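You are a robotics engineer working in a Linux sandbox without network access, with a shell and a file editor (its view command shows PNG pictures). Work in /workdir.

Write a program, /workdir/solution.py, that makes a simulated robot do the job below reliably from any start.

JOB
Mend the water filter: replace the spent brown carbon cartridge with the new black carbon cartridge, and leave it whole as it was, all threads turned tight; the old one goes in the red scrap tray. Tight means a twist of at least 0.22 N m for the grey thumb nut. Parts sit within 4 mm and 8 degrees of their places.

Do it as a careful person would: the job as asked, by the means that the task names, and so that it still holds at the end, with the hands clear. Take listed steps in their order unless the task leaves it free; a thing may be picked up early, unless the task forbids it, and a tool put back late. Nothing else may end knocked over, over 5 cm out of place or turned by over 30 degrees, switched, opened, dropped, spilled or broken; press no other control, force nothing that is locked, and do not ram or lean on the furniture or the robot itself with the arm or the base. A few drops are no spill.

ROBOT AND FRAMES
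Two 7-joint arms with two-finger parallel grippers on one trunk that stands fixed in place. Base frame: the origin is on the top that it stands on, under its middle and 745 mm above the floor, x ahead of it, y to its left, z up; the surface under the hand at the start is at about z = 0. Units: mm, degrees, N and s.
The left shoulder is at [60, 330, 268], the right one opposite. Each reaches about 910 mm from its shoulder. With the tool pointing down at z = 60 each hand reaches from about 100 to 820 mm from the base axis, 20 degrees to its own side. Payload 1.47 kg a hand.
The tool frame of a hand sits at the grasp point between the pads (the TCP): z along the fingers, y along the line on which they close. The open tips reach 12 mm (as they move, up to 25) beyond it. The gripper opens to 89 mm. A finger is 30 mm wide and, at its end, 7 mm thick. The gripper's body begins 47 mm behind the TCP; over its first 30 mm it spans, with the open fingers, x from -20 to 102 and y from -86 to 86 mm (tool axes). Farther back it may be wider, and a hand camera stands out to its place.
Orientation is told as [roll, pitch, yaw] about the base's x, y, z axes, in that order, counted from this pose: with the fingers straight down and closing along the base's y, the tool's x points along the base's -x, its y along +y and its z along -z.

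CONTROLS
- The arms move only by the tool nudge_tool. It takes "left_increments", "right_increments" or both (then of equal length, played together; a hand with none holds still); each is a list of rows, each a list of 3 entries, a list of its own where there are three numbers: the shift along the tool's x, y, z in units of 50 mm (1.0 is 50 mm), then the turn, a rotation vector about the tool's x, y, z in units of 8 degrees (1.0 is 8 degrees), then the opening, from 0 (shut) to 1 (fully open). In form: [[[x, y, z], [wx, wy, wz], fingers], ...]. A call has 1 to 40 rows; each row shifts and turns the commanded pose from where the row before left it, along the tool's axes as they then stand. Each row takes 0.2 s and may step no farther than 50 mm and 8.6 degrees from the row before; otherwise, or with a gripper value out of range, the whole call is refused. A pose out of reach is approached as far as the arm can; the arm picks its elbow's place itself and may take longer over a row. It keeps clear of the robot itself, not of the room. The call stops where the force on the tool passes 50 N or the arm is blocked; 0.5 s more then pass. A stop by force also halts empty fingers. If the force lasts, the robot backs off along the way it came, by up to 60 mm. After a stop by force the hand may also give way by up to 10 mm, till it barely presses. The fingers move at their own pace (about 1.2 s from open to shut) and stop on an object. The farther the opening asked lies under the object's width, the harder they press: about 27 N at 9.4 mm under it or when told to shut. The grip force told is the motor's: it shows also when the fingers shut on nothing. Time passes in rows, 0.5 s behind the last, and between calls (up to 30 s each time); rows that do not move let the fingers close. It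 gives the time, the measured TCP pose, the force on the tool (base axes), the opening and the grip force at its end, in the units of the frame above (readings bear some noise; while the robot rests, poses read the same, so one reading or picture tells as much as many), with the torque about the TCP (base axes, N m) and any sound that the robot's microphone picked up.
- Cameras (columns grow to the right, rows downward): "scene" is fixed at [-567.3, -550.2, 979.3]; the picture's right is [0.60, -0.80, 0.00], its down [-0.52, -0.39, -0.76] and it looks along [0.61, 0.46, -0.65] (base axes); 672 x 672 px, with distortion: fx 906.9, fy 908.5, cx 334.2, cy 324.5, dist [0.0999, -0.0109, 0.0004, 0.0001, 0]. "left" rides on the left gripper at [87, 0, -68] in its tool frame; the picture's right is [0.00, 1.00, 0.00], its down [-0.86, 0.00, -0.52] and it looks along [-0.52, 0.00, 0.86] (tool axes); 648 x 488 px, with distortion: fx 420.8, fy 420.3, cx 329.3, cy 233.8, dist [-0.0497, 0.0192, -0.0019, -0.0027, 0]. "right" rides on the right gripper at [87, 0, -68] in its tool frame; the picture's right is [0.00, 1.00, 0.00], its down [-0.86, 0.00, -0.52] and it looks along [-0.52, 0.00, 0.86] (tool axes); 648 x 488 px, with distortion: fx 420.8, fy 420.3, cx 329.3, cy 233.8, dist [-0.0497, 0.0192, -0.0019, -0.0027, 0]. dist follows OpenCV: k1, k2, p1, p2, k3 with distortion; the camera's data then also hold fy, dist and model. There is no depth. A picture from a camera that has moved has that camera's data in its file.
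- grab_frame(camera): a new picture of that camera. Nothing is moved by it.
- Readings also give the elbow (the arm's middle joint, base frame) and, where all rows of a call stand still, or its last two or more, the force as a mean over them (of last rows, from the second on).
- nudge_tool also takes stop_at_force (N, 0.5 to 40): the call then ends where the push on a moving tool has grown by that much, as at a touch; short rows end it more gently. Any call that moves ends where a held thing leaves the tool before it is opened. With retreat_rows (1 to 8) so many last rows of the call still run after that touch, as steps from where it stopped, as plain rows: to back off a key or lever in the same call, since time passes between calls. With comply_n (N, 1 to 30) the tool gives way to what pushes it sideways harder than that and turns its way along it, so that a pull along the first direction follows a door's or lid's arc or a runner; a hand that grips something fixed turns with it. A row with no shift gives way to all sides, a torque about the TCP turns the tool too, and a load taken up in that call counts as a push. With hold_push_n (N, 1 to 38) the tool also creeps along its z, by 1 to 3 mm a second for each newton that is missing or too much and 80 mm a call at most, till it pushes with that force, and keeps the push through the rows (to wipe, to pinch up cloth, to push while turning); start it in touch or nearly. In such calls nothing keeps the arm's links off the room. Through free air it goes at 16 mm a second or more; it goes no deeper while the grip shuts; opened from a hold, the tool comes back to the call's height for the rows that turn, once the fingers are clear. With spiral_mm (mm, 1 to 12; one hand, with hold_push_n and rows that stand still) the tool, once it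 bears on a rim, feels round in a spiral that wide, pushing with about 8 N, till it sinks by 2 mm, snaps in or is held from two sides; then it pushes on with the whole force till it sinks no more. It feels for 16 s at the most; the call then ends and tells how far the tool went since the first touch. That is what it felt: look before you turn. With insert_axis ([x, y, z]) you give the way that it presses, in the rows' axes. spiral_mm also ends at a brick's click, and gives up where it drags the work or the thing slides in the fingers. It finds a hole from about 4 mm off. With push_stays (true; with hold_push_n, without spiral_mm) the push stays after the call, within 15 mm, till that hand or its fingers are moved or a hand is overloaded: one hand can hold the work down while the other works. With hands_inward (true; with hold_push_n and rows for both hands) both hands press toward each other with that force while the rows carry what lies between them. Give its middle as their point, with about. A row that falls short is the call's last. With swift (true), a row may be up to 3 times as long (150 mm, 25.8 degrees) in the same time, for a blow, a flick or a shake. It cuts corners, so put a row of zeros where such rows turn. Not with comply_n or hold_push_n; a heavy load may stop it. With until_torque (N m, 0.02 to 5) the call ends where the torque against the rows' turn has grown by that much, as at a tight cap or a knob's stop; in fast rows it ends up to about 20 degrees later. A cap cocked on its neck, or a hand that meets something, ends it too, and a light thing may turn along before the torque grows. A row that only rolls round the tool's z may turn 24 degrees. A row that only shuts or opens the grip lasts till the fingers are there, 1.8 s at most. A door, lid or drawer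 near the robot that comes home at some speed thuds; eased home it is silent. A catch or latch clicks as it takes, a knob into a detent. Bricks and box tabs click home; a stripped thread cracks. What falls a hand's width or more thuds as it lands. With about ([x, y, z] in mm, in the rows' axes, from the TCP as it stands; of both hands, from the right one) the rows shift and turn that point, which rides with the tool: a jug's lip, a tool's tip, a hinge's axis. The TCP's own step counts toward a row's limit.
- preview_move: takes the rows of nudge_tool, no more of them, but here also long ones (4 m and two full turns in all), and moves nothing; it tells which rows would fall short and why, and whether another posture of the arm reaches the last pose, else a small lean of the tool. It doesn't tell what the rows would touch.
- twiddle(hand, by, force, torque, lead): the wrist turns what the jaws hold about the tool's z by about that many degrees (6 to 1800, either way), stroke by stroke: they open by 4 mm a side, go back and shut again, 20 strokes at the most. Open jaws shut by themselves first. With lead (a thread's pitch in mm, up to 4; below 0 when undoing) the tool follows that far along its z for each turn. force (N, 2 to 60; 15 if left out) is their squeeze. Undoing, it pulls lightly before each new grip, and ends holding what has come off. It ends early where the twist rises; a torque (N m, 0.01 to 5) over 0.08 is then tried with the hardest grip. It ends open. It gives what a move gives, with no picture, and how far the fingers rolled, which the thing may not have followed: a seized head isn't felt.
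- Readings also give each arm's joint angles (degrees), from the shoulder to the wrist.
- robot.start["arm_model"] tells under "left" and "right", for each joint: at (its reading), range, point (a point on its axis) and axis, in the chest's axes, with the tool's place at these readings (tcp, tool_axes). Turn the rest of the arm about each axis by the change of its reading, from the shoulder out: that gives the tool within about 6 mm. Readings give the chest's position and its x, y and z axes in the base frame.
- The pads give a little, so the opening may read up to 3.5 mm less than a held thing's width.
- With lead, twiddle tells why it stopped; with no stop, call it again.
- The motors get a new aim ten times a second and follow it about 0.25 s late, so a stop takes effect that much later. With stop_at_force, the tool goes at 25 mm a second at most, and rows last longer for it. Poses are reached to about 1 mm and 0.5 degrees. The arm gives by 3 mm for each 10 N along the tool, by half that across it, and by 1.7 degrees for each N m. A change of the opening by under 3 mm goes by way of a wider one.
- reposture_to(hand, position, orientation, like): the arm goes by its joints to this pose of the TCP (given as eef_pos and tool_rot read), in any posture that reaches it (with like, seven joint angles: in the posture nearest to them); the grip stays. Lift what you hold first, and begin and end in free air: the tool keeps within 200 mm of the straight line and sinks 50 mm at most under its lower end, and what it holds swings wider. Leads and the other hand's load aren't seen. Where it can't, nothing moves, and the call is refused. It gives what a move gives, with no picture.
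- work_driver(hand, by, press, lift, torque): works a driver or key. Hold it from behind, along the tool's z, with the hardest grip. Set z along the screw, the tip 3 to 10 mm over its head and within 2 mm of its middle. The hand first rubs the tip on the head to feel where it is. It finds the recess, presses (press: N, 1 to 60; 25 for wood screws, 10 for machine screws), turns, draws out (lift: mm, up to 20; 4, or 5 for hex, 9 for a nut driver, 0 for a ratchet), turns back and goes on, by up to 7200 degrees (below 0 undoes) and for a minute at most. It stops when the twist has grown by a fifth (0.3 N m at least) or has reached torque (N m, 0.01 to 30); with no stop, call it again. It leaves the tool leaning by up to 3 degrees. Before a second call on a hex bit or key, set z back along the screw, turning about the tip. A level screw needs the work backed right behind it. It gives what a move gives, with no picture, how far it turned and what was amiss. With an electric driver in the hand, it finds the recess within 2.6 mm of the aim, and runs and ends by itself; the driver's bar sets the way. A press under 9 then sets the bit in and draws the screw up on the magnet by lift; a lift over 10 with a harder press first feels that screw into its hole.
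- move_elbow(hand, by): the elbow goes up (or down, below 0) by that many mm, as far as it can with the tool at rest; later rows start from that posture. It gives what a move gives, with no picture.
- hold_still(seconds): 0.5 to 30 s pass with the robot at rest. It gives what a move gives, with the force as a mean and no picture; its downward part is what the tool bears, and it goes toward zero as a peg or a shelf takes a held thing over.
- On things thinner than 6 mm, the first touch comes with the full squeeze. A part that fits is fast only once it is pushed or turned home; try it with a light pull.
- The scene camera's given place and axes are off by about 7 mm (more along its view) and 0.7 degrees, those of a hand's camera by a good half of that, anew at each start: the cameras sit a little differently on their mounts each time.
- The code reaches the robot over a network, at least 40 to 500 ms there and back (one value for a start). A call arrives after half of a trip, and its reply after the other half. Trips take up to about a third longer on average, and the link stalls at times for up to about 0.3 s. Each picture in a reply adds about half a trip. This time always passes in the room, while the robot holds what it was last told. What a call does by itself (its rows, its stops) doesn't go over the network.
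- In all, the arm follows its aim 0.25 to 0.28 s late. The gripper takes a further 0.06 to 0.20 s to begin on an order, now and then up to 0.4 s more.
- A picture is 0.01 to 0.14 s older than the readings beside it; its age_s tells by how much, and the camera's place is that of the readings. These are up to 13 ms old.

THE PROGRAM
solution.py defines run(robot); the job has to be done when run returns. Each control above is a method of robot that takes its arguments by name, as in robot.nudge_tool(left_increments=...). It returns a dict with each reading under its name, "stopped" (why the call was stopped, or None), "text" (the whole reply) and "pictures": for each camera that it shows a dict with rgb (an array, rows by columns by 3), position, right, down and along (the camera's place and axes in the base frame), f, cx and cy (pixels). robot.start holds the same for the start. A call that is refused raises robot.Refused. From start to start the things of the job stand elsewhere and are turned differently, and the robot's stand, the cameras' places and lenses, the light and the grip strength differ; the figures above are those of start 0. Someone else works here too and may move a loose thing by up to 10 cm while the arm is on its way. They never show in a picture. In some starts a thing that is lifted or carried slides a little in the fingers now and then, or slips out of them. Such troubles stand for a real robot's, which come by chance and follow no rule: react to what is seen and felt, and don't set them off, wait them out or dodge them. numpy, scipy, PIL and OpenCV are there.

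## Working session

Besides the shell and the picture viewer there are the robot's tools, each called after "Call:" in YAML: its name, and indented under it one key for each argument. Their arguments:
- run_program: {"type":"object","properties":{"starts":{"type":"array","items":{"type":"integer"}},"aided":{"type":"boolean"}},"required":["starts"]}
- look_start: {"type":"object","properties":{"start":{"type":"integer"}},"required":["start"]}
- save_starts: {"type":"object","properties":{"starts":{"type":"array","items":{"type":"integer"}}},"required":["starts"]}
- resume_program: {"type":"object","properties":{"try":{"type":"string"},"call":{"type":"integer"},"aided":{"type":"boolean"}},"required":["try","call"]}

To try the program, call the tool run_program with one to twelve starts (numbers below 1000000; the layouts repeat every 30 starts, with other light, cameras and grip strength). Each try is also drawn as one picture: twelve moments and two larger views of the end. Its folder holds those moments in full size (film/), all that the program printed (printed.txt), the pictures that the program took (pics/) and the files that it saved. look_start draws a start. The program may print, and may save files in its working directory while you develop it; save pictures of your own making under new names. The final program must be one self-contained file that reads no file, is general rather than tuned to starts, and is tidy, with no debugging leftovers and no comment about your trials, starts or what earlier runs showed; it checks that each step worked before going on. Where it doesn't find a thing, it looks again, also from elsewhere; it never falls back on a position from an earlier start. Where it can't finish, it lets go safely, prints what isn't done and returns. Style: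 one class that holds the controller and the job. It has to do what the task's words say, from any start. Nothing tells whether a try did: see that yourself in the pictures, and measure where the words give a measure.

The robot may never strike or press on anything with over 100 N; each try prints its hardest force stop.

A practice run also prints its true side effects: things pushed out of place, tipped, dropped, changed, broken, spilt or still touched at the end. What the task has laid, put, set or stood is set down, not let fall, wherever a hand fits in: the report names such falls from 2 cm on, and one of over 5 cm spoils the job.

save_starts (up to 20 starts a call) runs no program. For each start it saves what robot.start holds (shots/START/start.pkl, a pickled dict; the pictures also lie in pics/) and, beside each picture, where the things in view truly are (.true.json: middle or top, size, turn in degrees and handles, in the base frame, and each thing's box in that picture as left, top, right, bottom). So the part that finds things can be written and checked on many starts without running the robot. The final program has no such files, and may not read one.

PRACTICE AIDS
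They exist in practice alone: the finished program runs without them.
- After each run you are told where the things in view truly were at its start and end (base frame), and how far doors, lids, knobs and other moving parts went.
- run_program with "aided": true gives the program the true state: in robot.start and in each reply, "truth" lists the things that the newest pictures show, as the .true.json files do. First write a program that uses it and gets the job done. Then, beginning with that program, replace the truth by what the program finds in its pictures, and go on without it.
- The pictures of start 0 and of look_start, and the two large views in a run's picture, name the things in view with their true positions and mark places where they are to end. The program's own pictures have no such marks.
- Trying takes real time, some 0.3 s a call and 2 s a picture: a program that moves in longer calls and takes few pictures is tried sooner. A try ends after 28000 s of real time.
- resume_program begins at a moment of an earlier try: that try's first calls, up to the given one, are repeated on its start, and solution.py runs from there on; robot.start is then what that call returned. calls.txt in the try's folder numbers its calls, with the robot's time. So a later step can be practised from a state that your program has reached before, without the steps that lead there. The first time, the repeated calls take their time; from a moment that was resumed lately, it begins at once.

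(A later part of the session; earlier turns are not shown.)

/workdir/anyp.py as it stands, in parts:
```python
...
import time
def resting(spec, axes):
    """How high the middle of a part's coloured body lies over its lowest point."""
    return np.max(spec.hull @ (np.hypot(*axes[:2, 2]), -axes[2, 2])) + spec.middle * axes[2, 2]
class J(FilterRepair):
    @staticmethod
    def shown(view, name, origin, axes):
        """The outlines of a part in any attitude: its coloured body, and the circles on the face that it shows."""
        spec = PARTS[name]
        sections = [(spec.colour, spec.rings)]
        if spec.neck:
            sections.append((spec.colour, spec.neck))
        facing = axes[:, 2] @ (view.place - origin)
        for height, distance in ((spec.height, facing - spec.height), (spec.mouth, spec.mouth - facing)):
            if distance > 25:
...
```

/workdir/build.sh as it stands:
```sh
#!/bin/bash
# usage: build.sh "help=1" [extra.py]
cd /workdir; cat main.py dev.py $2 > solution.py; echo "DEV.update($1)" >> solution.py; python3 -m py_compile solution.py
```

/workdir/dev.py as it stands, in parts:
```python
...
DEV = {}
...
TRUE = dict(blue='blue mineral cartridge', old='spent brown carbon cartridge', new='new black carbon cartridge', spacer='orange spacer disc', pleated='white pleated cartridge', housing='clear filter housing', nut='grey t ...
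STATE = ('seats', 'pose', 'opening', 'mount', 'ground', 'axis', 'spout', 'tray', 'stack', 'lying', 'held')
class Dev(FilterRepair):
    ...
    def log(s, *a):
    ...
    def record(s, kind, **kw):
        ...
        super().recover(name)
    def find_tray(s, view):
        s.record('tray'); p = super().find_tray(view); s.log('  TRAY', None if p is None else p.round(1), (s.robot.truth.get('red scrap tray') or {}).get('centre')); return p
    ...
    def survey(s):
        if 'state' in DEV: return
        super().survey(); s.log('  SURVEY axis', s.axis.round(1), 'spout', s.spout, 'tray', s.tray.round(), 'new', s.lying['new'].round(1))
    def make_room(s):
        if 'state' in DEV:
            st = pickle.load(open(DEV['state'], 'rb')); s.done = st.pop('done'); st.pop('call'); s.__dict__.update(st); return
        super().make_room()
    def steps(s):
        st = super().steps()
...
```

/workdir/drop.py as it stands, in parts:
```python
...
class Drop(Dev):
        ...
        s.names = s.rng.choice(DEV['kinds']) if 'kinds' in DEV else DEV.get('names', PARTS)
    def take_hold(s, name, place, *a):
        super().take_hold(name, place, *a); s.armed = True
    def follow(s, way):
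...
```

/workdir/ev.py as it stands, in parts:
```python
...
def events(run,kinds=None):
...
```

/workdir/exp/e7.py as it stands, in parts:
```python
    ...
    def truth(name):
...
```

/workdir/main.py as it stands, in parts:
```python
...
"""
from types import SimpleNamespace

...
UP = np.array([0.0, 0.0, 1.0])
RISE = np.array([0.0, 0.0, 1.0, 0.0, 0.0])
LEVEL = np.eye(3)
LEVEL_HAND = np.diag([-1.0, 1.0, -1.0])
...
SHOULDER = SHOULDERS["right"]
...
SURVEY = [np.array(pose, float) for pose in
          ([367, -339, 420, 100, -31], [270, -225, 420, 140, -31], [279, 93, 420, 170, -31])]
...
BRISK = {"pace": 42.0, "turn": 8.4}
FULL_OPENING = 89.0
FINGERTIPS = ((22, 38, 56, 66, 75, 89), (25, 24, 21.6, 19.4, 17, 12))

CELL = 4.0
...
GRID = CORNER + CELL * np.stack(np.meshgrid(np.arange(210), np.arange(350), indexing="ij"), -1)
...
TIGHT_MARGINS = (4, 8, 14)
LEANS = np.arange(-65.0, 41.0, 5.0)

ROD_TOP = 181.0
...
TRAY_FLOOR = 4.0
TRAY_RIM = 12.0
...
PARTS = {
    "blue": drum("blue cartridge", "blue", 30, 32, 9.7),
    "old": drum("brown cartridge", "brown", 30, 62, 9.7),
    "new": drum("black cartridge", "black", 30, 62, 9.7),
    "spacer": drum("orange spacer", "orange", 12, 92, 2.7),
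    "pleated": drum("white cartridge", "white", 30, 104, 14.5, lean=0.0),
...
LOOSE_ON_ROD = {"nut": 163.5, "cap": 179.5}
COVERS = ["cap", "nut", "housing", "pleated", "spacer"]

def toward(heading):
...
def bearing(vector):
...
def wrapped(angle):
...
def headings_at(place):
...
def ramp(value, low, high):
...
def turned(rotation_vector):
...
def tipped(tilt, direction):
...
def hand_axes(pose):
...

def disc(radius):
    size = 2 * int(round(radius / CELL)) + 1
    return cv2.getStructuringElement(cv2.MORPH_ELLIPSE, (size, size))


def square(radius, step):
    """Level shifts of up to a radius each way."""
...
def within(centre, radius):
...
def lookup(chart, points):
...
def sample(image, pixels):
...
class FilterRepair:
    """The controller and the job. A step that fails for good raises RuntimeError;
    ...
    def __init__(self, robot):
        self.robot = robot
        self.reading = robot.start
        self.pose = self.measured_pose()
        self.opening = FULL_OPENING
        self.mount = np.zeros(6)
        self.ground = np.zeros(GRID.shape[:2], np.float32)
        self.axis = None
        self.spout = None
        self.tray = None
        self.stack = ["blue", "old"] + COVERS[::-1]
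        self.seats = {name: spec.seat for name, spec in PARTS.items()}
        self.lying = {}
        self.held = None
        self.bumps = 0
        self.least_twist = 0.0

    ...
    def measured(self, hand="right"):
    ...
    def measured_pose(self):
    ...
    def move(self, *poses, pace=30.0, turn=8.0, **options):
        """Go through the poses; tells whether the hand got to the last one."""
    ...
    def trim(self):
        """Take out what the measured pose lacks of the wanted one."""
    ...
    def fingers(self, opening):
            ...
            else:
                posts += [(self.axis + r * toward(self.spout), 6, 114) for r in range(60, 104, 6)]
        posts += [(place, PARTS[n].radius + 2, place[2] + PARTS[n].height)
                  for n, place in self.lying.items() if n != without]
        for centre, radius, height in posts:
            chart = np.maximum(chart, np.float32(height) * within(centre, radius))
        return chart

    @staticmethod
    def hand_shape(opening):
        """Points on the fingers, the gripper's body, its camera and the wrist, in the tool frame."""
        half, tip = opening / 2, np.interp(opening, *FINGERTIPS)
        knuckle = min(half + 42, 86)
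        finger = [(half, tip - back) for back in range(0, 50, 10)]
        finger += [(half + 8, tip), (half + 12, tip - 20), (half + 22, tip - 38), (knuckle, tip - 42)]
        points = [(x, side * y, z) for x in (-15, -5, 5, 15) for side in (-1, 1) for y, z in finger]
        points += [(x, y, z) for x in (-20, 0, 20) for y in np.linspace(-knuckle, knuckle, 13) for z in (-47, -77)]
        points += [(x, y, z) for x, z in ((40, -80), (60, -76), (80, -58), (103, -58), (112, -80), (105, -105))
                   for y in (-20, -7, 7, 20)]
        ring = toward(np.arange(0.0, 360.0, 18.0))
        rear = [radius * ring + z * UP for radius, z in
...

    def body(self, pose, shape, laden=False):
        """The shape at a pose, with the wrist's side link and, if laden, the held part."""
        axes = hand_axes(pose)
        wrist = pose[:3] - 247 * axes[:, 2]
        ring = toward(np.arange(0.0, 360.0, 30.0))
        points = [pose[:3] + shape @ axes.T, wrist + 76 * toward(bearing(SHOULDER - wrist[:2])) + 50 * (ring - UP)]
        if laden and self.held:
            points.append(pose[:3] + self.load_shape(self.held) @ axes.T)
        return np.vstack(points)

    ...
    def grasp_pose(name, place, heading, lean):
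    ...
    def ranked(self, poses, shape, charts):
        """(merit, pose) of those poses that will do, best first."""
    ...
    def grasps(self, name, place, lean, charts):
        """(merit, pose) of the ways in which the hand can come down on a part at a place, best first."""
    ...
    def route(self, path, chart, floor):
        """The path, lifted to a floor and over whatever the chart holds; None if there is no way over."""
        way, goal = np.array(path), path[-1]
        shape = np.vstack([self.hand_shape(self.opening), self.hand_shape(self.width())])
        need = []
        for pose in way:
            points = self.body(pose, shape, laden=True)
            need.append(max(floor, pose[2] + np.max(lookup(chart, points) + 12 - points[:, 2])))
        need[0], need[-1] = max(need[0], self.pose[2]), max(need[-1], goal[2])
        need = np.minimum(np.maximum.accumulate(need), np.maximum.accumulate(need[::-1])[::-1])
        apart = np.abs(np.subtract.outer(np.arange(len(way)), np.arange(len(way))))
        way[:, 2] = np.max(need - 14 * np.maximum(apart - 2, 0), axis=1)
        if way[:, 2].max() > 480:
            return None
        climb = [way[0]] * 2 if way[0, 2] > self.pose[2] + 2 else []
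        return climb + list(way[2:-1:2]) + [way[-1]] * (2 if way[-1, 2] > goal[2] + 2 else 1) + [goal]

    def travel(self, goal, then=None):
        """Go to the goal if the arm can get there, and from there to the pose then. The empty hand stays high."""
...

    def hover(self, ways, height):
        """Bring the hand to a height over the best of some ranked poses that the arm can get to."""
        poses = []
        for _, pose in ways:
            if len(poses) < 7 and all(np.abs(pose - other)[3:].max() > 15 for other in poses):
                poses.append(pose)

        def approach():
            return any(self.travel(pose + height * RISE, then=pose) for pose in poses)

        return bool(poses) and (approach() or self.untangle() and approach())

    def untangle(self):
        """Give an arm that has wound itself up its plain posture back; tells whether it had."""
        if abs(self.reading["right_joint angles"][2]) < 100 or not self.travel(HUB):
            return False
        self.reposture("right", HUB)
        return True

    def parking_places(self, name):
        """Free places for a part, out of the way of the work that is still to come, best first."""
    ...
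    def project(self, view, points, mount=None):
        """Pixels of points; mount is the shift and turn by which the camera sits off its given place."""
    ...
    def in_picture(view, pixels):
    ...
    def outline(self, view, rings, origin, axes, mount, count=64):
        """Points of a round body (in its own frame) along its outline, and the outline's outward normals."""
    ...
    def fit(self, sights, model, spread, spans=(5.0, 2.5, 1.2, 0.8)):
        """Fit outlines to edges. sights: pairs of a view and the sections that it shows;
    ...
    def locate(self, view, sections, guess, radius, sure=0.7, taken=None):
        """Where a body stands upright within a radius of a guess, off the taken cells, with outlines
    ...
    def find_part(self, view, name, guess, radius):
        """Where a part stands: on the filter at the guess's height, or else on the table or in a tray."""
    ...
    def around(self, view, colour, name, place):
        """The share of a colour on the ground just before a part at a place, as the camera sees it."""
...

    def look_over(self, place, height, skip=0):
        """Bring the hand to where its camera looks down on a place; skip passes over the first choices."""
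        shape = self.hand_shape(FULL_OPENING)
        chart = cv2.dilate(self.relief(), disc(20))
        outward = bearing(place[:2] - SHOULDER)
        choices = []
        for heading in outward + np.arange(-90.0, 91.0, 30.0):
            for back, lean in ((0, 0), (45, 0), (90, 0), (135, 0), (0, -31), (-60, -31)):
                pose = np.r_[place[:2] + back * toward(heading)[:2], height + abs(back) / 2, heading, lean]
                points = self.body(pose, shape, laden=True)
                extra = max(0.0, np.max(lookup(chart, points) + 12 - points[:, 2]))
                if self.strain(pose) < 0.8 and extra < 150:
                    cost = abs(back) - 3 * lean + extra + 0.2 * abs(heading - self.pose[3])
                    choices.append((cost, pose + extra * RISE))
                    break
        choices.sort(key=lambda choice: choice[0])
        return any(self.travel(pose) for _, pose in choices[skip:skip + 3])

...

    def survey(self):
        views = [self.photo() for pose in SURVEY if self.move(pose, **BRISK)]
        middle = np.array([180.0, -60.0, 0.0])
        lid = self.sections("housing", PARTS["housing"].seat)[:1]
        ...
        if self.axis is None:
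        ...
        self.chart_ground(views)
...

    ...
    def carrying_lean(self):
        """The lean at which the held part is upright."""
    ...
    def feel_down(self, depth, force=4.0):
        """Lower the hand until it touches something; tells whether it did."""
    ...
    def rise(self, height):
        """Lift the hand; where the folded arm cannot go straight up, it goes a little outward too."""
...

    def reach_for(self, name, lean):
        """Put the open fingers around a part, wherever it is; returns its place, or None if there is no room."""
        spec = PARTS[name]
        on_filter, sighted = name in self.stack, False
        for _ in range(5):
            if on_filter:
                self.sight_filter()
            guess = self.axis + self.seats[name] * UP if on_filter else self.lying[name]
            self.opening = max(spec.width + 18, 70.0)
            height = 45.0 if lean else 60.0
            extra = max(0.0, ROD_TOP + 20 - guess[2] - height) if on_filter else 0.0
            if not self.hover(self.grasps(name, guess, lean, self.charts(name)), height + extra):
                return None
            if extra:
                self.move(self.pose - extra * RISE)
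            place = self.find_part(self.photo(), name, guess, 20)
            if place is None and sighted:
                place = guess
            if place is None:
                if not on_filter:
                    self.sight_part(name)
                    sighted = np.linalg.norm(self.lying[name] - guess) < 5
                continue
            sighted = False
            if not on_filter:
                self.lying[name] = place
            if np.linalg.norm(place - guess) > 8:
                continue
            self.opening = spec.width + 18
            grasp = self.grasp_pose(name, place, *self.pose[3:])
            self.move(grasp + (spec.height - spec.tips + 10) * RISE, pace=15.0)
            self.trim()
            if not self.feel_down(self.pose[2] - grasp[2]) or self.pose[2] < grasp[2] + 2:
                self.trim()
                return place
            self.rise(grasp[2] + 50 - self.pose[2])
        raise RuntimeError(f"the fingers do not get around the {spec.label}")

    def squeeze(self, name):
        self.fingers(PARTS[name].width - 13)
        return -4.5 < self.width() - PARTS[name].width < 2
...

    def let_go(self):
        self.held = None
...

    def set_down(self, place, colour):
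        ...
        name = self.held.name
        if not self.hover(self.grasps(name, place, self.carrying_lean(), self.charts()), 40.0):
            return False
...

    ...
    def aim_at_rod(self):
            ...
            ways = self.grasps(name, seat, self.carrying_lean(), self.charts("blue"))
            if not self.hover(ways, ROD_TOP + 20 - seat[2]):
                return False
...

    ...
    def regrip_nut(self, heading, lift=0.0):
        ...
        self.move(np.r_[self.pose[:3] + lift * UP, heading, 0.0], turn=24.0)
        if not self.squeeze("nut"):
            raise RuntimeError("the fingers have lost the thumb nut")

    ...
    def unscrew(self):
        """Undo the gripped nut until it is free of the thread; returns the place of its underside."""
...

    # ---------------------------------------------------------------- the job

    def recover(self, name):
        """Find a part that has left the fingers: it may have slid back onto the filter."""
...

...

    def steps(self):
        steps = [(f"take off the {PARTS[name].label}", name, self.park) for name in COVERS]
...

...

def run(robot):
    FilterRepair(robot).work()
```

View /workdir/any.png

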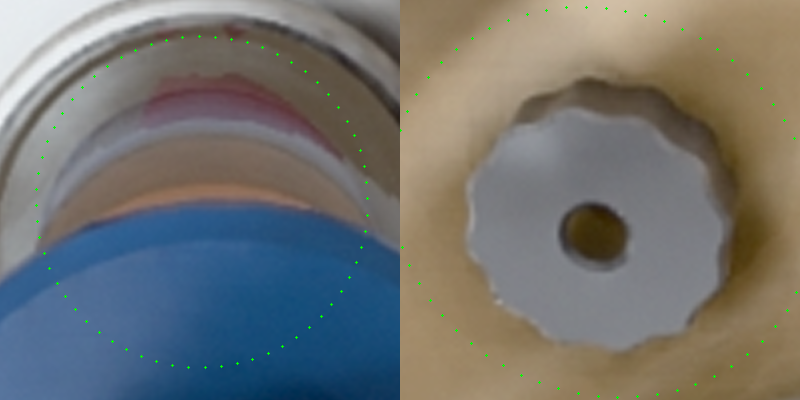

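```bash
cd /workdir; python3 - <<'E'
s=open('main.py').read()
def rep(a,b,n=1):
    global s
    assert s.count(a)>=1,a
    if n==1: assert s.count(a)==1,(s.count(a),a)
    s=s.replace(a,b)
def between(a,b): return s[s.index(a):s.index(b,s.index(a))]

rep("LEANS = np.arange(-65.0, 41.0, 5.0)","LEANS = np.arange(-75.0, 41.0, 5.0)")
rep('''FULL_OPENING = 89.0
''','''FULL_OPENING = 89.0
CAMERA = np.array([87.0, 0.0, -68.0])
''')
rep('''COVERS = [''','''HOLE_FROM_BELOW = {"nut": 4.95, "cap": 3.0}
COVERS = [''')
rep('''def disc(radius):''','''def resting(spec, axes):
    """How high the middle of a part's coloured body lies over its lowest point."""
    return np.max(spec.hull @ (np.hypot(*axes[:2, 2]), -axes[2, 2])) + spec.middle * axes[2, 2]


def surface(spec):
    """Points on a part, in its own frame."""
    ring = toward(np.arange(0.0, 360.0, 30.0))
    rings = [spec.radius * ring + height * UP for height in np.linspace(0, spec.rings[-1][1], 5)]
    return np.vstack(rings + [spec.radius / 2 * ring[::2], np.zeros(3), spec.height * UP])


def disc(radius):''')
rep(between('    @staticmethod\n    def load_shape','    def body(self'),'''    @staticmethod
    def load_shape(held):
        return held.foot + surface(PARTS[held.name]) @ held.axes.T

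''')
rep('''        self.lying = {}
''','''        self.lying = {}
        self.fallen = {}
''')
rep('''    @staticmethod
    def strain(pose):''','''    def headroom(self, pose, shape, chart):
        """How far the hand has to rise from a pose to pass well over what the chart holds."""
        points = self.body(pose, shape, laden=True)
        return np.max(lookup(chart, points) + 12 - points[:, 2])

    @staticmethod
    def strain(pose):''')
rep('''        need = []
        for pose in way:
            points = self.body(pose, shape, laden=True)
            need.append(max(floor, pose[2] + np.max(lookup(chart, points) + 12 - points[:, 2])))
''','''        need = [max(floor, pose[2] + self.headroom(pose, shape, chart)) for pose in way]
''')
rep(between('    def hover(self, ways','    def untangle'),'''    def hover(self, ways, height=None):
        """Bring the hand over the best of some ranked poses that the arm can get to, by a height
        or else clear of everything; returns that pose, or None."""
        poses = []
        for _, pose in ways:
            if len(poses) < 7 and all(np.any(np.abs(pose - other) > (45, 45, 45, 15, 15)) for other in poses):
                poses.append(pose)
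        shape, chart = self.hand_shape(self.opening), cv2.dilate(self.relief(), disc(8))
        for again in (False, True):
            if poses and (not again or self.untangle()):
                for pose in poses:
                    if self.travel(pose + (height or max(self.headroom(pose, shape, chart), 30)) * RISE, then=pose):
                        return pose
        return None

''')
rep("if not self.hover(self.grasps(name, guess, lean, self.charts(name)), height + extra):","if self.hover(self.grasps(name, guess, lean, self.charts(name)), height + extra) is None:")
rep("if not self.hover(self.grasps(name, place, self.carrying_lean(), self.charts()), 40.0):","if self.hover(self.grasps(name, place, self.carrying_lean(), self.charts()), 40.0) is None:")
rep("if not self.hover(ways, ROD_TOP + 20 - seat[2]):","if self.hover(ways, ROD_TOP + 20 - seat[2]) is None:")

rep(between('    def look_over(self','    def survey(self'),'''    def look_over(self, place, height, aside=0.0):
        """Bring the hand to where its camera looks down on a place, its heading changed by aside at least."""
        shape, relief = self.hand_shape(FULL_OPENING), self.relief()
        chart = cv2.dilate(relief, disc(20))
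        choices = []
        for heading in bearing(place[:2] - SHOULDER) + np.arange(-90.0, 91.0, 30.0):
            change = abs(heading - self.pose[3])
            for back, lean in ((0, 0), (45, 0), (90, 0), (135, 0), (0, -31), (-60, -31)):
                pose = np.r_[place[:2] + back * toward(heading)[:2], height + abs(back) / 2, heading, lean]
                extra = max(0.0, self.headroom(pose, shape, chart))
                if change >= aside and self.strain(pose) < 0.8 and extra < 150:
                    pose += extra * RISE
                    sight = np.linspace(place + 10 * UP, pose[:3] + hand_axes(pose) @ CAMERA, 30)[2:]
                    hidden = np.any(lookup(relief, sight) > sight[:, 2])
                    choices.append((abs(back) - 3 * lean + extra + 0.2 * change + 150 * hidden, pose))
                    break
        choices.sort(key=lambda choice: choice[0])
        return any(self.travel(pose) for _, pose in choices[:3])

    def search(self, finder, place, height, label=None):
        """Look for a thing: first where it should be, then from farther off, then over the whole table.
        A thing with a label has to be found; for another one the result may be None."""
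        approaches = [lambda: self.look_over(place, height), lambda: self.look_over(place, height + 90, aside=40)]
        approaches += [lambda pose=pose: self.travel(pose) for pose in SURVEY]
        for approach in approaches:
            if not self.held:
                self.opening = FULL_OPENING
            found = finder(self.photo()) if approach() else None
            if found is not None:
                return found
        if label:
            raise RuntimeError(f"the {label} is not to be found")
        return None

    def sight_filter(self):
        self.axis = self.search(self.find_filter, self.axis, 250.0, "filter")

    def sight_part(self, name):
        guess = self.lying.pop(name)
        place = self.search(lambda view: self.find_part(view, name, guess, 300), guess, PARTS[name].height + 150.0)
        if place is None:
            self.sight_fallen(name, guess)
        else:
            self.lying[name] = place

''')

rep(between('    def reach_for(self','    def let_go(self'),'''    def reach_for(self, name, lean):
        """Put the open fingers around an upright part; returns its place, or None if that cannot be done."""
        spec = PARTS[name]
        on_filter, sighted = name in self.stack, False
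        for _ in range(5):
            if on_filter:
                self.sight_filter()
            guess = self.axis + self.seats[name] * UP if on_filter else self.lying[name]
            self.opening = max(spec.width + 18, 70.0)
            height = 45.0 if lean else 60.0
            extra = max(0.0, ROD_TOP + 20 - guess[2] - height) if on_filter else 0.0
            ways = [] if name in self.fallen else self.grasps(name, guess, lean, self.charts(name))
            if self.hover(ways, height + extra) is None:
                return None
            if extra:
                self.move(self.pose - extra * RISE)
            place = self.find_part(self.photo(), name, guess, 20)
            if place is None and sighted:
                place = guess
            if place is None:
                if not on_filter:
                    self.sight_part(name)
                    sighted = np.linalg.norm(self.lying[name] - guess) < 5
                continue
            sighted = False
            if not on_filter:
                self.lying[name] = place
            if np.linalg.norm(place - guess) > 8:
                continue
            self.opening = spec.width + 18
            grasp = self.grasp_pose(name, place, *self.pose[3:])
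            self.move(grasp + (spec.height - spec.tips + 10) * RISE, pace=15.0)
            if self.settle(grasp):
                return place
        return None

    def settle(self, grasp):
        """Lower the open fingers to a grasp; where they meet something, lift them again and tell so."""
        self.trim()
        if not self.feel_down(self.pose[2] - grasp[2]) or self.pose[2] < grasp[2] + 2:
            self.trim()
            return True
        self.rise(50.0)
        return False

    def squeeze(self, width):
        self.fingers(width - 13)
        return -4.5 < self.width() - width < 2

    @staticmethod
    def holding(name, origin, frame, width, point, axes):
        """How a part sits in a hand at a point with axes, once the fingers have drawn it to their middle."""
        half = PARTS[name].height / 2 * frame[:, 2]
        foot = axes.T @ (origin + half - point) * (1, 0, 1) - axes.T @ half
        return SimpleNamespace(name=name, width=width, foot=foot, axes=axes.T @ frame)

    def take_hold(self, name, origin, frame, width):
        self.held = self.holding(name, origin, frame, width, *self.measured())
        self.lying.pop(name, None)
        self.fallen.pop(name, None)
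        self.seats[name] = PARTS[name].seat
        if name in self.stack:
            self.stack.remove(name)

    def pick(self, name, lean):
        """Take an upright part off the filter or the table; tells whether that was done."""
        spec = PARTS[name]
        on_filter = name in self.stack
        for _ in range(3):
            place = self.reach_for(name, lean)
            if place is None:
                return False
            if self.squeeze(spec.width):
                break
            self.fingers(spec.width + 18)
            self.rise(45.0)
        else:
            return False
        if name == "nut" and on_filter and self.seats[name] == spec.seat:
            place = self.unscrew()
        self.take_hold(name, place, turned([0, 0, self.pose[3]]), spec.width)
        if not (self.move(self.pose + (ROD_TOP + 14 - place[2]) * RISE, pace=10.0) if on_filter else self.rise(36.0)):
            raise RuntimeError(f"the {spec.label} does not come free")
        return True

''')
rep('if not self.squeeze("nut"):','if not self.squeeze(PARTS["nut"].width):')

rep(between('    # ---------------------------------------------------------------- the job','    def steps(self)'),'''    # ---------------------------------------------------------------- fallen parts

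    @staticmethod
    def shown(view, name, origin, axes):
        """The outlines of a part in any attitude: its coloured body, and the circles on the face that it shows."""
        spec = PARTS[name]
        sections = [(spec.colour, rings) for rings in (spec.rings, spec.neck) if rings]
        facing = axes[:, 2] @ (view.place - origin)
        for height, distance in ((spec.height, facing - spec.height), (spec.mouth, spec.mouth - facing)):
            if distance > 25:
                sections += [("any", [(radius, height)]) for radius, _ in spec.marks]
        return sections

    def likeness(self, view, name, origin, axes, gap=1.5, shifts=np.zeros((1, 2))):
        """How sharp and how well coloured a part's outlines are, from 0 to 2, for each shift in the picture.
        The picture's lower corners show the fingers, and do not count."""
        sharp, inside, outside = [], [], []
        for colour, rings in self.shown(view, name, origin, axes):
            points, normals = self.outline(view, rings, origin, axes, self.mount, 40)
            pixels = self.project(view, origin + points @ axes.T) + shifts[:, None]
            inner, outer = pixels - gap * normals, pixels + gap * normals
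            slant = (pixels - view.centre) / view.focal
            seen = self.in_picture(view, pixels) & ((np.abs(slant[..., 0]) < 0.32) | (slant[..., 1] < 0.15))
            step = np.linalg.norm(sample(view.soft, inner) - sample(view.soft, outer), axis=-1)
            sharp.append((np.tanh(step / 0.08) * seen).mean(axis=1))
            if colour != "any":
                inside.append((sample(self.colour(view, colour), inner) * seen).mean(axis=1))
                outside.append((sample(self.colour(view, colour), outer) * seen).mean(axis=1))
        return np.mean(sharp, axis=0) + np.mean(inside, axis=0) - np.min(outside, axis=0)

    def glimpses(self, view, name, area, count):
        """For each of the strongest patches of a part's colour in an area, its likeliest poses (middle, axes)."""
        spec = PARTS[name]
        level = np.dstack([GRID, np.full(GRID.shape[:2], (spec.middle + spec.radius) / 2)])
        cover = self.cover(view, spec.colour, level)
        patches = area * np.subtract(*(cv2.GaussianBlur(cover, (0, 0), k * spec.radius / CELL) for k in (0.45, 1.2)))
        attitudes = [tipped(tilt, direction) for tilt in range(0, 91 if spec.reversible else 181, 15)
                     for direction in np.linspace(0, 360, 1 + int(24 * np.sin(np.radians(tilt))), endpoint=False)]
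        shifts = square(0.4 * spec.radius, 0.08 * spec.radius)[:, :2]
        for _ in range(count):
            if patches.max() < 0.08:
                return
            spot = level[np.unravel_index(np.argmax(patches), patches.shape)]
            patches[within(spot, 1.3 * spec.radius)] = 0
            ray, trials = (spot - view.place) / (spot - view.place)[2], []
            for axes in attitudes:
                middle = view.place + ray * (resting(spec, axes) + 1 - view.place[2])
                pixel = (middle - view.place) @ view.axes[:, 2] / view.focal[0]
                merits = self.likeness(view, name, middle - spec.middle * axes[:, 2], axes,
                                       max(0.07 * spec.radius / pixel, 1.5), shifts / pixel)
                shift = view.axes[:, :2] @ shifts[np.argmax(merits)]
                trials.append((merits.max(), middle + shift - ray * shift[2], axes))
            yield [trial[1:] for trial in sorted(trials, key=lambda trial: -trial[0])[:5]]

    def best_fit(self, views, name, poses):
        """(likeness, origin, axes) of the part as it rests on the table, fitted to views from rough poses."""
        def model(x):
            frame = axes @ turned(np.r_[x[3:], 0])
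            height = resting(spec, frame) + 1 + 4 * np.tanh(x[2] / 4)
            return np.r_[middle[:2] + x[:2], height] - spec.middle * frame[:, 2], frame, self.mount

        spec, fits = PARTS[name], [(0.0, None, None)]
        for middle, axes in poses:
            sights = [(view, self.shown(view, name, *model(np.zeros(5))[:2])) for view in views]
            x, _ = self.fit(sights, model, np.array([4.0, 4.0, 3.0, 10.0, 10.0]), (6.0, 4.0, 2.0, 1.2, 0.8))
            fits.append((np.mean([self.likeness(view, name, *model(x)[:2]) for view in views]), *model(x)[:2]))
        return max(fits, key=lambda fit: fit[0])

    def hole_radius(self, views, centre, axes):
        """How wide the hole in the middle of a face looks."""
        radii = np.arange(0.125, 7.0, 0.25)
        points = centre + radii[:, None, None] * toward(np.arange(0.0, 360.0, 15.0)) @ axes.T
        view = max(views, key=lambda view: abs(axes[:, 2] @ (view.place - centre)))
        shades = sample(view.soft, self.project(view, points))
        unlike = np.linalg.norm(shades - shades[-2], axis=-1).mean(axis=1) / np.linalg.norm(shades[-2], axis=-1).mean()
        return 0.25 * ramp(unlike, 0.0, 0.3).sum()

    def inspect(self, name, place, top):
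        """The pose (origin, axes) of a part near a place, from two close views; None if they don't show it.
        top: where its top is thought to point, if it lies on its side."""
        spec = PARTS[name]
        views = [self.photo() for aside in (0, 55) if self.look_over(place, spec.height + 130.0, aside)]
        rough = [pose for view in views for poses in self.glimpses(view, name, within(place, 60), 2) for pose in poses]
        likeness, origin, axes = self.best_fit(views, name, rough)
        if likeness < 1.15:
            return None
        upward = axes[2, 2]
        if spec.reversible or name in HOLE_FROM_BELOW and abs(upward) > 0.5:
            face = origin + (upward > 0) * spec.height * axes[:, 2]
            upturned = not spec.reversible and self.hole_radius(views, face, axes) > HOLE_FROM_BELOW[name]
            reverse = upturned == (upward > 0)
        else:
            reverse = top is not None and top @ axes[:, 2] < -0.7 and not spec.neck
        if reverse:
            origin, axes = origin + spec.height * axes[:, 2], axes * (1, -1, -1)
        if abs(upward) > 0.99:
            centre = origin + spec.height / 2 * axes[:, 2]
            tray = max(self.around(view, colour, name, centre * (1, 1, 0)) for view in views for colour in ("red", "green"))
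            axes = LEVEL if axes[2, 2] > 0 else LEVEL_HAND
            origin = np.r_[centre[:2], TRAY_FLOOR * (tray > 0.7) + spec.height * (axes[2, 2] < 0)]
        return origin, axes

    def sight_fallen(self, name, guess, top=None):
        """Find a part that may lie anywhere in any attitude; returns its pose (origin, axes)."""
        def finder(view):
            area = cv2.erode(self.relief(), disc(16)) < 30
            fits = [self.best_fit([view], name, poses) for poses in self.glimpses(view, name, area, 8)]
            places = [(origin + spec.middle * axes[:, 2]) * (1, 1, 0)
                      for likeness, origin, axes in sorted(fits, key=lambda fit: -fit[0])[:3] if likeness > 1.05]
            return next(filter(None, (self.inspect(name, place, top) for place in places)), None)

        spec = PARTS[name]
        self.lying.pop(name, None)
        self.fallen.pop(name, None)
        origin, axes = self.search(finder, guess * (1, 1, 0), 250.0, spec.label)
        points = origin + surface(spec) @ axes.T
        self.lying[name] = np.r_[points.mean(axis=0)[:2], points[:, 2].max() - spec.height]
        if axes[2, 2] < 1:
            self.fallen[name] = origin, axes
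        return origin, axes

    def tight_charts(self, without):
        """The relief with the trays' rims and floors, widened by small margins."""
        relief = self.relief(without)
        relief[cv2.erode(np.uint8(relief == TRAY_RIM), disc(8)) > 0] = 0
        return {margin: cv2.dilate(relief, disc(margin)) for margin in TIGHT_MARGINS}

    def releases(self, held, shape):
        """(cost, lean) of the ways to let a held part go on the table, by how upright it ends; best first."""
        spec = PARTS[held.name]
        ups = -np.c_[np.sin(np.radians(LEANS)), 0 * LEANS, np.cos(np.radians(LEANS))]
        clear = (shape @ ups.T).min(axis=0) > (self.load_shape(held) @ ups.T).min(axis=0) + 1.5
        upward = np.clip(ups @ held.axes[:, 2], -1, 1)
        tilts = np.degrees(np.arccos(np.abs(upward) if spec.reversible else upward))
        tipping = np.degrees(np.arctan2(2 * spec.radius, spec.height))
        costs = np.select([tilts < tipping / 2, np.abs(tilts - 90) < min((90 - tipping) / 2 + 1, 16), tilts > 172],
                          [0.3 * tilts, 30 + 0.5 * np.abs(tilts - 90), 70], np.inf) + 0.1 * np.abs(LEANS)
        return sorted((cost, lean) for cost, lean in zip(costs[clear], LEANS[clear]) if cost < np.inf)

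    def odd_grasps(self, name, origin, frame, width):
        """(merit, pose) of the ways to grip a part in any attitude, across its width or by its faces; best first."""
        spec, axis, charts = PARTS[name], frame[:, 2], self.tight_charts(name)
        shape, shut, tip = self.hand_shape(width + 12), self.hand_shape(width), np.interp(width, *FINGERTIPS)
        floor = (origin + surface(spec) @ frame.T)[:, 2].min().clip(0, None)
        waist = origin + np.arange(spec.tips if spec.neck else 0.0, spec.height + 0.5)[:, None] * axis
        outward, ways = bearing(origin[:2] - SHOULDER), []
        headings = outward + wrapped(bearing(axis) + np.arange(0.0, 360.0, 15.0) - outward)
        for heading, lean in product(headings, LEANS[3::2]):
            axes = hand_axes([0, 0, 0, heading, lean])
            askew = abs(axis @ axes[:, 1]) if width == spec.width else np.linalg.norm(np.cross(axis, axes[:, 1]))
            for side, depth in product(range(-15, 16, 5), (2, 4, 6, 9, 13, 18)) if askew < 0.14 else ():
                pose = np.r_[waist.mean(axis=0) - axes @ (side, 0, tip - depth), heading, lean]
                on_pad = (waist - pose[:3]) @ axes
                grip = min(np.sum((np.abs(on_pad[:, 0]) < 13) & (on_pad[:, 2] < tip - 3)), 14)
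                near = (pose[:3] + shape @ axes.T - origin) @ frame
                strikes = np.any((np.hypot(near[:, 0], near[:, 1]) < spec.radius + 3)
                                 & (near[:, 2] > -2) & (near[:, 2] < spec.rings[-1][1] + 2))
                if grip < 5 or strikes or pose[2] + (shut @ axes[2]).min() < floor + 1.5:
                    continue
                ease = self.ease(pose, shape, charts)
                if ease is not None:
                    merit = ease + grip + min(depth, 9) / 2 - abs(side) / 5 - abs(lean) / 10 - 40 * askew
                    held = self.holding(name, origin, frame, width, pose[:3], axes)
                    ways += [(merit - cost, pose) for cost, _ in self.releases(held, shut)[:1]]
        return sorted(ways, key=lambda way: -way[0])

    def lift_fallen(self, name, origin, frame):
        """Grip a part in any attitude and lift it, from under what may overhang it; tells whether that was done."""
        spec = PARTS[name]
        for width in [spec.width] if spec.neck else [spec.width, spec.height]:
            self.opening = width + 12
            grasp = self.hover(self.odd_grasps(name, origin, frame, width))
            if grasp is not None:
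                break
        if grasp is None or not self.settle(grasp):
            return False
        if self.squeeze(width):
            self.take_hold(name, origin, frame, width)
            self.move(self.pose + 14 * RISE, stop_at_force=8.0)
            shape, chart = self.hand_shape(width), cv2.dilate(self.relief(), disc(4))
            exits = (self.pose + np.r_[shift, 0, 0] for shift in sorted(square(64, 8), key=np.linalg.norm))
            self.move(next((pose for pose in exits if self.headroom(pose, shape, chart) < 12), self.pose),
                      stop_at_force=5.0)
            if self.move(self.pose + 30 * RISE, stop_at_force=8.0):
                return True
            self.feel_down(45.0)
        self.let_go()
        return False

    def lay_down(self):
        """Set the held part on a free place, as upright as the hold allows; returns that place and its top's way."""
        held, charts, places = self.held, self.charts(), self.parking_places(self.held.name)
        load = self.load_shape(held)
        shape = np.vstack([self.hand_shape(held.width + 18), load])
        for _, lean in self.releases(held, self.hand_shape(held.width)) + [(0, self.pose[4])]:
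            poses = []
            for place in places:
                for heading in headings_at(place):
                    points = load @ hand_axes([0, 0, 0, heading, lean]).T
                    poses.append(np.r_[place[:2] - points.mean(axis=0)[:2], -points[:, 2].min(), heading, lean])
            pose = self.hover(self.ranked(poses, shape, charts), 40.0)
            if pose is not None:
                self.feel_down(55.0)
                place, top = self.foot(), hand_axes(pose) @ held.axes[:, 2]
                self.let_go()
                return place, top
        raise RuntimeError(f"there is no free place for the {PARTS[held.name].label}")

    def drag_out(self, name, origin, frame):
        """Press the shut fingertips on a part that cannot be gripped, and draw it to where there is more room."""
        spec, charts, shape = PARTS[name], self.tight_charts(name), self.hand_shape(0.0)
        points = origin + surface(spec) @ frame.T
        centre, top = points.mean(axis=0), points[points[:, 2] > points[:, 2].max() - 1].mean(axis=0)
        space = cv2.distanceTransform(np.uint8(charts[TIGHT_MARGINS[0]] == 0), cv2.DIST_L2, 5) * CELL
        pulls = []
        for pull in square(72, 12):
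            room = lookup(space, centre + np.linspace(0, 1, 20)[:, None] * pull)
            if np.linalg.norm(pull) > 30 and room.min() > min(room[0], spec.radius) - 3:
                pulls.append((min(room[-1], spec.radius + 60) - 0.1 * np.linalg.norm(pull), np.r_[pull, 0, 0]))
        pulls.sort(key=lambda pull: -pull[0])
        spots = [top + shift for shift in square(24, 8) if np.linalg.norm(shift) <= (spec.radius - 3) * (abs(frame[2, 2]) == 1)]
        poses = [np.r_[spot - hand_axes([0, 0, 0, heading, lean]) @ (15 * np.sign(lean), 0, 25), heading, lean]
                 for spot in spots for heading in headings_at(top)[::2] for lean in (-40, -20, 0, 20, 35)]
        ways = sorted(((ease - abs(pose[4]) / 5 - 0.2 * np.linalg.norm(pose[:2] - top[:2]), pose)
                       for ease, pose in self.ranked(poses, shape, charts)), key=lambda way: -way[0])[:60]
        self.opening = 0.0
        for _, pull in pulls[:24:2]:
            pose = self.hover([way for way in ways if all(self.ease(way[1] + share * pull, shape, charts) is not None
                                                          for share in (0.25, 0.5, 0.75, 1))])
            if pose is not None:
                if self.feel_down(self.pose[2] - pose[2] + 6) and self.pose[2] < pose[2] + 6:
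                    self.move(self.pose + pull, pace=5.0, hold_push_n=5.0, insert_axis=(hand_axes(pose).T @ -UP).tolist())
                    self.pose = self.measured_pose()
                self.rise(40.0)
                return
        raise RuntimeError(f"the hand cannot get at the {spec.label}")

    def rescue(self, name):
        """Take one step toward having a part stand upright where the hand can get at it."""
        origin, frame = self.fallen.get(name) or self.sight_fallen(name, self.lying[name])
        if self.lift_fallen(name, origin, frame):
            self.sight_fallen(name, *self.lay_down())
        else:
            self.drag_out(name, origin, frame)
            self.sight_fallen(name, origin)

    def recover(self, name):
        """Find a part that has left the fingers: it may have slid back onto the filter."""
        fell = self.lying.pop(name)
        self.fingers(PARTS[name].width + 18)
        if np.linalg.norm(fell - self.axis) < 15 and self.look_over(self.axis, 250.0):
            height = LOOSE_ON_ROD.get(name, PARTS[name].seat)
            if self.locate(self.photo(), self.sections(name), self.axis + height * UP, 6) is not None:
                self.stack.append(name)
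                self.seats[name] = height
                return
        self.sight_fallen(name, fell)

    # ---------------------------------------------------------------- the job

    def transfer(self, name, deliver):
        """Take a part and deliver it, as often as it takes."""
        spec = PARTS[name]
        for _ in range(10):
            try:
                self.untangle()
                if deliver == self.install and name not in self.fallen:
                    self.sight_filter()
                if self.pick(name, spec.lean if name in self.stack or deliver == self.install else 0.0):
                    if deliver():
                        return
                elif name in self.stack:
                    raise RuntimeError(f"the {spec.label} cannot be taken off the filter")
                else:
                    self.rescue(name)
            except InterruptedError as slip:
                print(slip)
                self.recover(name)
                if deliver == self.install and name in self.stack and name not in LOOSE_ON_ROD:
                    return
        raise RuntimeError(f"the {spec.label} does not get to its place")

''')
rep("from types import SimpleNamespace","from itertools import product\nfrom types import SimpleNamespace")
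open('main.py','w').write(s)

d=open('dev.py').read()
d=d.replace("'lying', 'held')","'lying', 'held', 'fallen')")
d=d.replace('''        if 'state' in DEV: return
        super().survey()''','''        if 'state' in DEV:
            if 'slipped' in s.__dict__: s.recover(s.slipped)
            return
        super().survey()''')
d=d.replace("s.__dict__.update(st); return","s.__dict__.update(st)\n            if DEV.get('oldground'): g = s.ground; m = (g > 40) & (g < 270); g[m] = 20 + 2.4 * (g[m] - 40) / 3\n            return")
d=d.replace('''    def find_tray(s, view):''','''    def best_fit(s, views, name, poses):
        r = super().best_fit(views, name, poses)
        if r[0] > 0.95 or len(views) > 1: s.log('   best', len(views), '%.2f' % r[0], None if r[1] is None else ((r[1] + r[2][:, 2] * PARTS[name].height / 2).round(), r[2][:, 2].round(2)))
        return r
    def glimpses(s, view, name, area, count):
        if count > 2: s.record('glimpse', name=name)
        return super().glimpses(view, name, area, count)
    def photo(s):
        v = super().photo()
        if getattr(s, 'inspecting', None): s.record('close', name=s.inspecting)
        return v
    def hole_radius(s, *a):
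        r = super().hole_radius(*a); s.log('   hole %.2f' % r); return r
    def inspect(s, name, place, top):
        s.inspecting = name
        try: r = super().inspect(name, place, top)
        finally: s.inspecting = None
        t = s.robot.truth.get(TRUE[name]) or {}
        s.log('  INSPECT', name, place.round(), r and ((r[0] + r[1][:, 2] * PARTS[name].height / 2).round(1), round(float(np.degrees(np.arccos(np.clip(r[1][2, 2], -1, 1))))), round(float(bearing(r[1][:, 2])))), 'true', t.get('centre'), t.get('tilt'), t.get('yaw'))
        return r
    def rescue(s, name):
        s.log('  RESCUE', name, 'call', s.robot.n)
        pickle.dump(dict({k: getattr(s, k) for k in STATE}, done=s.done, call=s.robot.n), open('rescue%d.pkl' % s.robot.n, 'wb'))
        super().rescue(name)
    def hover(s, ways, height=None):
        p = super().hover(ways, height)
        if height is None or p is None or abs(p[4]) > 41: s.log('  HOVER', len(ways), p if p is None else p.round(), [round(w[0]) for w in ways if w[1] is p], [round(w[0]) for w in ways[:1]])
        return p
    def lift_fallen(s, *a):
        r = super().lift_fallen(*a); s.log('  LIFT', r, s.held and (s.held.width, [(round(c), l) for c, l in s.releases(s.held, s.hand_shape(s.held.width))[:3]])); return r
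    def drag_out(s, *a):
        s.log('  DRAG'); return super().drag_out(*a)
    def find_tray(s, view):''')
open('dev.py','w').write(d)
r=open('drop.py').read()
r=r.replace("def take_hold(s, name, place, *a):\n        super().take_hold(name, place, *a); s.armed = True","def pick(s, *a):\n        s.armed = super().pick(*a); return s.armed")
r=r[:r.index('    def recover')]+r[r.index('def run('):]
open('drop.py','w').write(r)
E
ls runs/021_start50/*.pkl runs/021_start72/*.pkl; cat > plan.py <<'E'
from ev import *
import time
def scene(run, k):
    e = next(events(run)); j = FilterRepair(SimpleNamespace(start=e['reading'])); st = pickle.load(open(f'{run}/state{k}.pkl', 'rb')); j.__dict__.update(st)
    if int(run[5:8]) < 24: g = j.ground; m = (g > 40) & (g < 270); g[m] = 20 + 2.4 * (g[m] - 40) / 3
    return j
class Got(Exception): pass
def trial(j, n, c, tilt, az):
    f = tipped(tilt, az); o = np.array(c) - PARTS[n].height / 2 * f[:, 2]; spec = PARTS[n]
    for w in [spec.width] if spec.neck else [spec.width, spec.height]:
        g = j.odd_grasps(n, o, f, w)
        if g:
            p = g[0][1]; rel = j.releases(j.holding(n, o, f, w, p[:3], hand_axes(p)), j.hand_shape(w))[0]
            return 'grip' if w == spec.width else 'face', len(g), round(g[0][0]), p.round(), round(rel[0]), rel[1]
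    def hover(ways):
        if ways: raise Got(ways)
    j.hover = hover
    try: j.drag_out(n, o, f)
    except Got as e: return 'drag', len(e.args[0]), e.args[0][0][1].round()
    except RuntimeError: return ('none',)
if __name__ == '__main__':
    np.set_printoptions(suppress=True, precision=0)
    for run, k, n, c, tilt, az in [('runs/021_start50', 1, 'nut', (109, -5, 7), 180, 0), ('runs/021_start72', 6, 'new', (44, -63, 15), 0, 0),
        ('runs/023_start5', 0, 'cap', (366, -5, 11), 90, 90), ('runs/021_start72', 2, 'housing', (200, 150, 37.4), 90, 30), ('runs/021_start72', 5, 'old', (200, -150, 28), 90, 130), ('runs/021_start72', 4, 'spacer', (200, -150, 28), 90, 10), ('runs/021_start72', 0, 'cap', (150, 120, 11), 90, 10), ('runs/021_start72', 0, 'cap', (150, 120, 11), 90, 200), ('runs/021_start72', 0, 'cap', (150, 120, 8), 180, 200), ('runs/021_start72', 1, 'nut', (150, 150, 7), 180, 200), ('runs/021_start72', 1, 'nut', (150, 150, 19), 90, 60), ('runs/021_start72', 1, 'nut', (150, 150, 19), 90, 240)]:
        j = scene(run, k)
        if n in j.stack: j.stack.remove(n)
        t0 = time.time(); print(n, c, tilt, az, *trial(j, n, c, tilt, az), '%.1fs' % (time.time() - t0))
E
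python3 plan.py
```

```text
runs/021_start50/events.pkl
runs/021_start50/slip114.pkl
runs/021_start50/state0.pkl
runs/021_start50/state1.pkl
runs/021_start72/events.pkl
runs/021_start72/slip243.pkl
runs/021_start72/state0.pkl
runs/021_start72/state1.pkl
runs/021_start72/state2.pkl
runs/021_start72/state3.pkl
runs/021_start72/state4.pkl
runs/021_start72/state5.pkl
runs/021_start72/state6.pkl
nut (109, -5, 7) 180 0 drag 2 [118.  -3.  43.  51.  35.] 0.6s
new (44, -63, 15) 0 0 drag 40 [ 60. -79.  55.  83.   0.] 1.0s
cap (366, -5, 11) 90 90 face 38 -7 [360.  -5.  32.   0. -30.] 30 0.0 0.2s
housing (200, 150, 37.4) 90 30 grip 12 15 [259. 184.  51.  30.  10.] 9 -75.0 0.1s
old (200, -150, 28) 90 130 grip 51 11 [ 208. -160.   43.  -50.   40.] 5 -50.0 0.2s
spacer (200, -150, 28) 90 10 grip 83 14 [ 205. -149.   46.   10.    0.] 12 -75.0 0.1s
cap (150, 120, 11) 90 10 grip 151 13 [163. 122.  30.  10.  10.] 9 -75.0 0.1s
cap (150, 120, 11) 90 200 grip 138 3 [141. 117.  27. 200.   0.] 12 -75.0 0.1s
cap (150, 120, 8) 180 200 grip 696 -18 [154. 129.  27.  65.   0.] 45 -75.0 0.6s
nut (150, 150, 7) 180 200 grip 478 -21 [152. 153.  29.  50.  10.] 40 -75.0 0.5s
nut (150, 150, 19) 90 60 grip 156 16 [156. 161.  32.  60.  10.] 10 -70.0 0.1s
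nut (150, 150, 19) 90 240 grip 156 16 [145. 141.  31.  60. -20.] 13 40.0 0.1s
```

```bash
cd /workdir; ./build.sh "state='/workdir/runs/021_start50/slip114.pkl', call=114, oldground=1, until=2"
```

```text
(no output)
```

Call:
resume_program:
  try: "021_start50"
  call: 114
  aided: true

```text
start 50: the program ran to its end; ended at 360 s after 112 calls; force stops 0; side effects: none; picture: runs/024_start50/film.png
truly, at the start (base frame, mm): water filter base middle [221.0, -34.0, 91.0], turned -104.0 degrees; blue mineral cartridge middle [210.0, -31.0, 47.0], turned -104.0 degrees; new black carbon cartridge middle [283.0, -229.0, 19.0], turned 99.0 degrees; orange spacer disc middle [210.0, -31.0, 98.0], turned -104.0 degrees; white pleated cartridge middle [210.0, -31.0, 119.0], turned -104.0 degrees; clear filter housing middle [210.0, -31.0, 94.0], turned -104.0 degrees; grey thumb nut middle [210.0, -31.0, 163.0], turned -104.0 degrees; yellow end cap middle [210.0, -31.0, 180.0], turned -104.0 degrees; spent brown carbon cartridge middle [210.0, -31.0, 77.0], turned -104.0 degrees; purifier scrap top [270.0, 169.0, 4.0], turned -91.0 degrees; water filter leaflet middle [492.0, -5.0, 133.0], turned -98.0 degrees; red scrap tray middle [270.0, 169.0, 6.0], turned -91.0 degrees; green tray middle [262.0, -236.0, 6.0], turned -93.0 degrees
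truly, at the end (base frame, mm): water filter base middle [221.0, -34.0, 91.0], turned -104.0 degrees; blue mineral cartridge middle [210.0, -31.0, 47.0], turned -104.0 degrees; new black carbon cartridge middle [283.0, -229.0, 19.0], turned 99.0 degrees; orange spacer disc middle [210.0, -31.0, 98.0], turned -104.0 degrees; white pleated cartridge middle [210.0, -31.0, 119.0], turned -104.0 degrees; clear filter housing middle [211.0, -31.0, 94.0], turned -104.0 degrees; spent brown carbon cartridge middle [210.0, -31.0, 77.0], turned -104.0 degrees; purifier scrap top [270.0, 169.0, 4.0], turned -91.0 degrees; green tray middle [262.0, -236.0, 6.0], turned -93.0 degrees; water filter leaflet middle [492.0, -5.0, 133.0], turned -98.0 degrees
Stopped: the thumb nut is not to be found. Not done: take off the thumb nut; take off the housing; take off the white cartridge; take off the orange spacer; put the brown cartridge in the red tray; fit the black cartridge; fit the orange spacer; fit the white cartridge; fit the housing; fit the thumb nut; fit the end cap.
```

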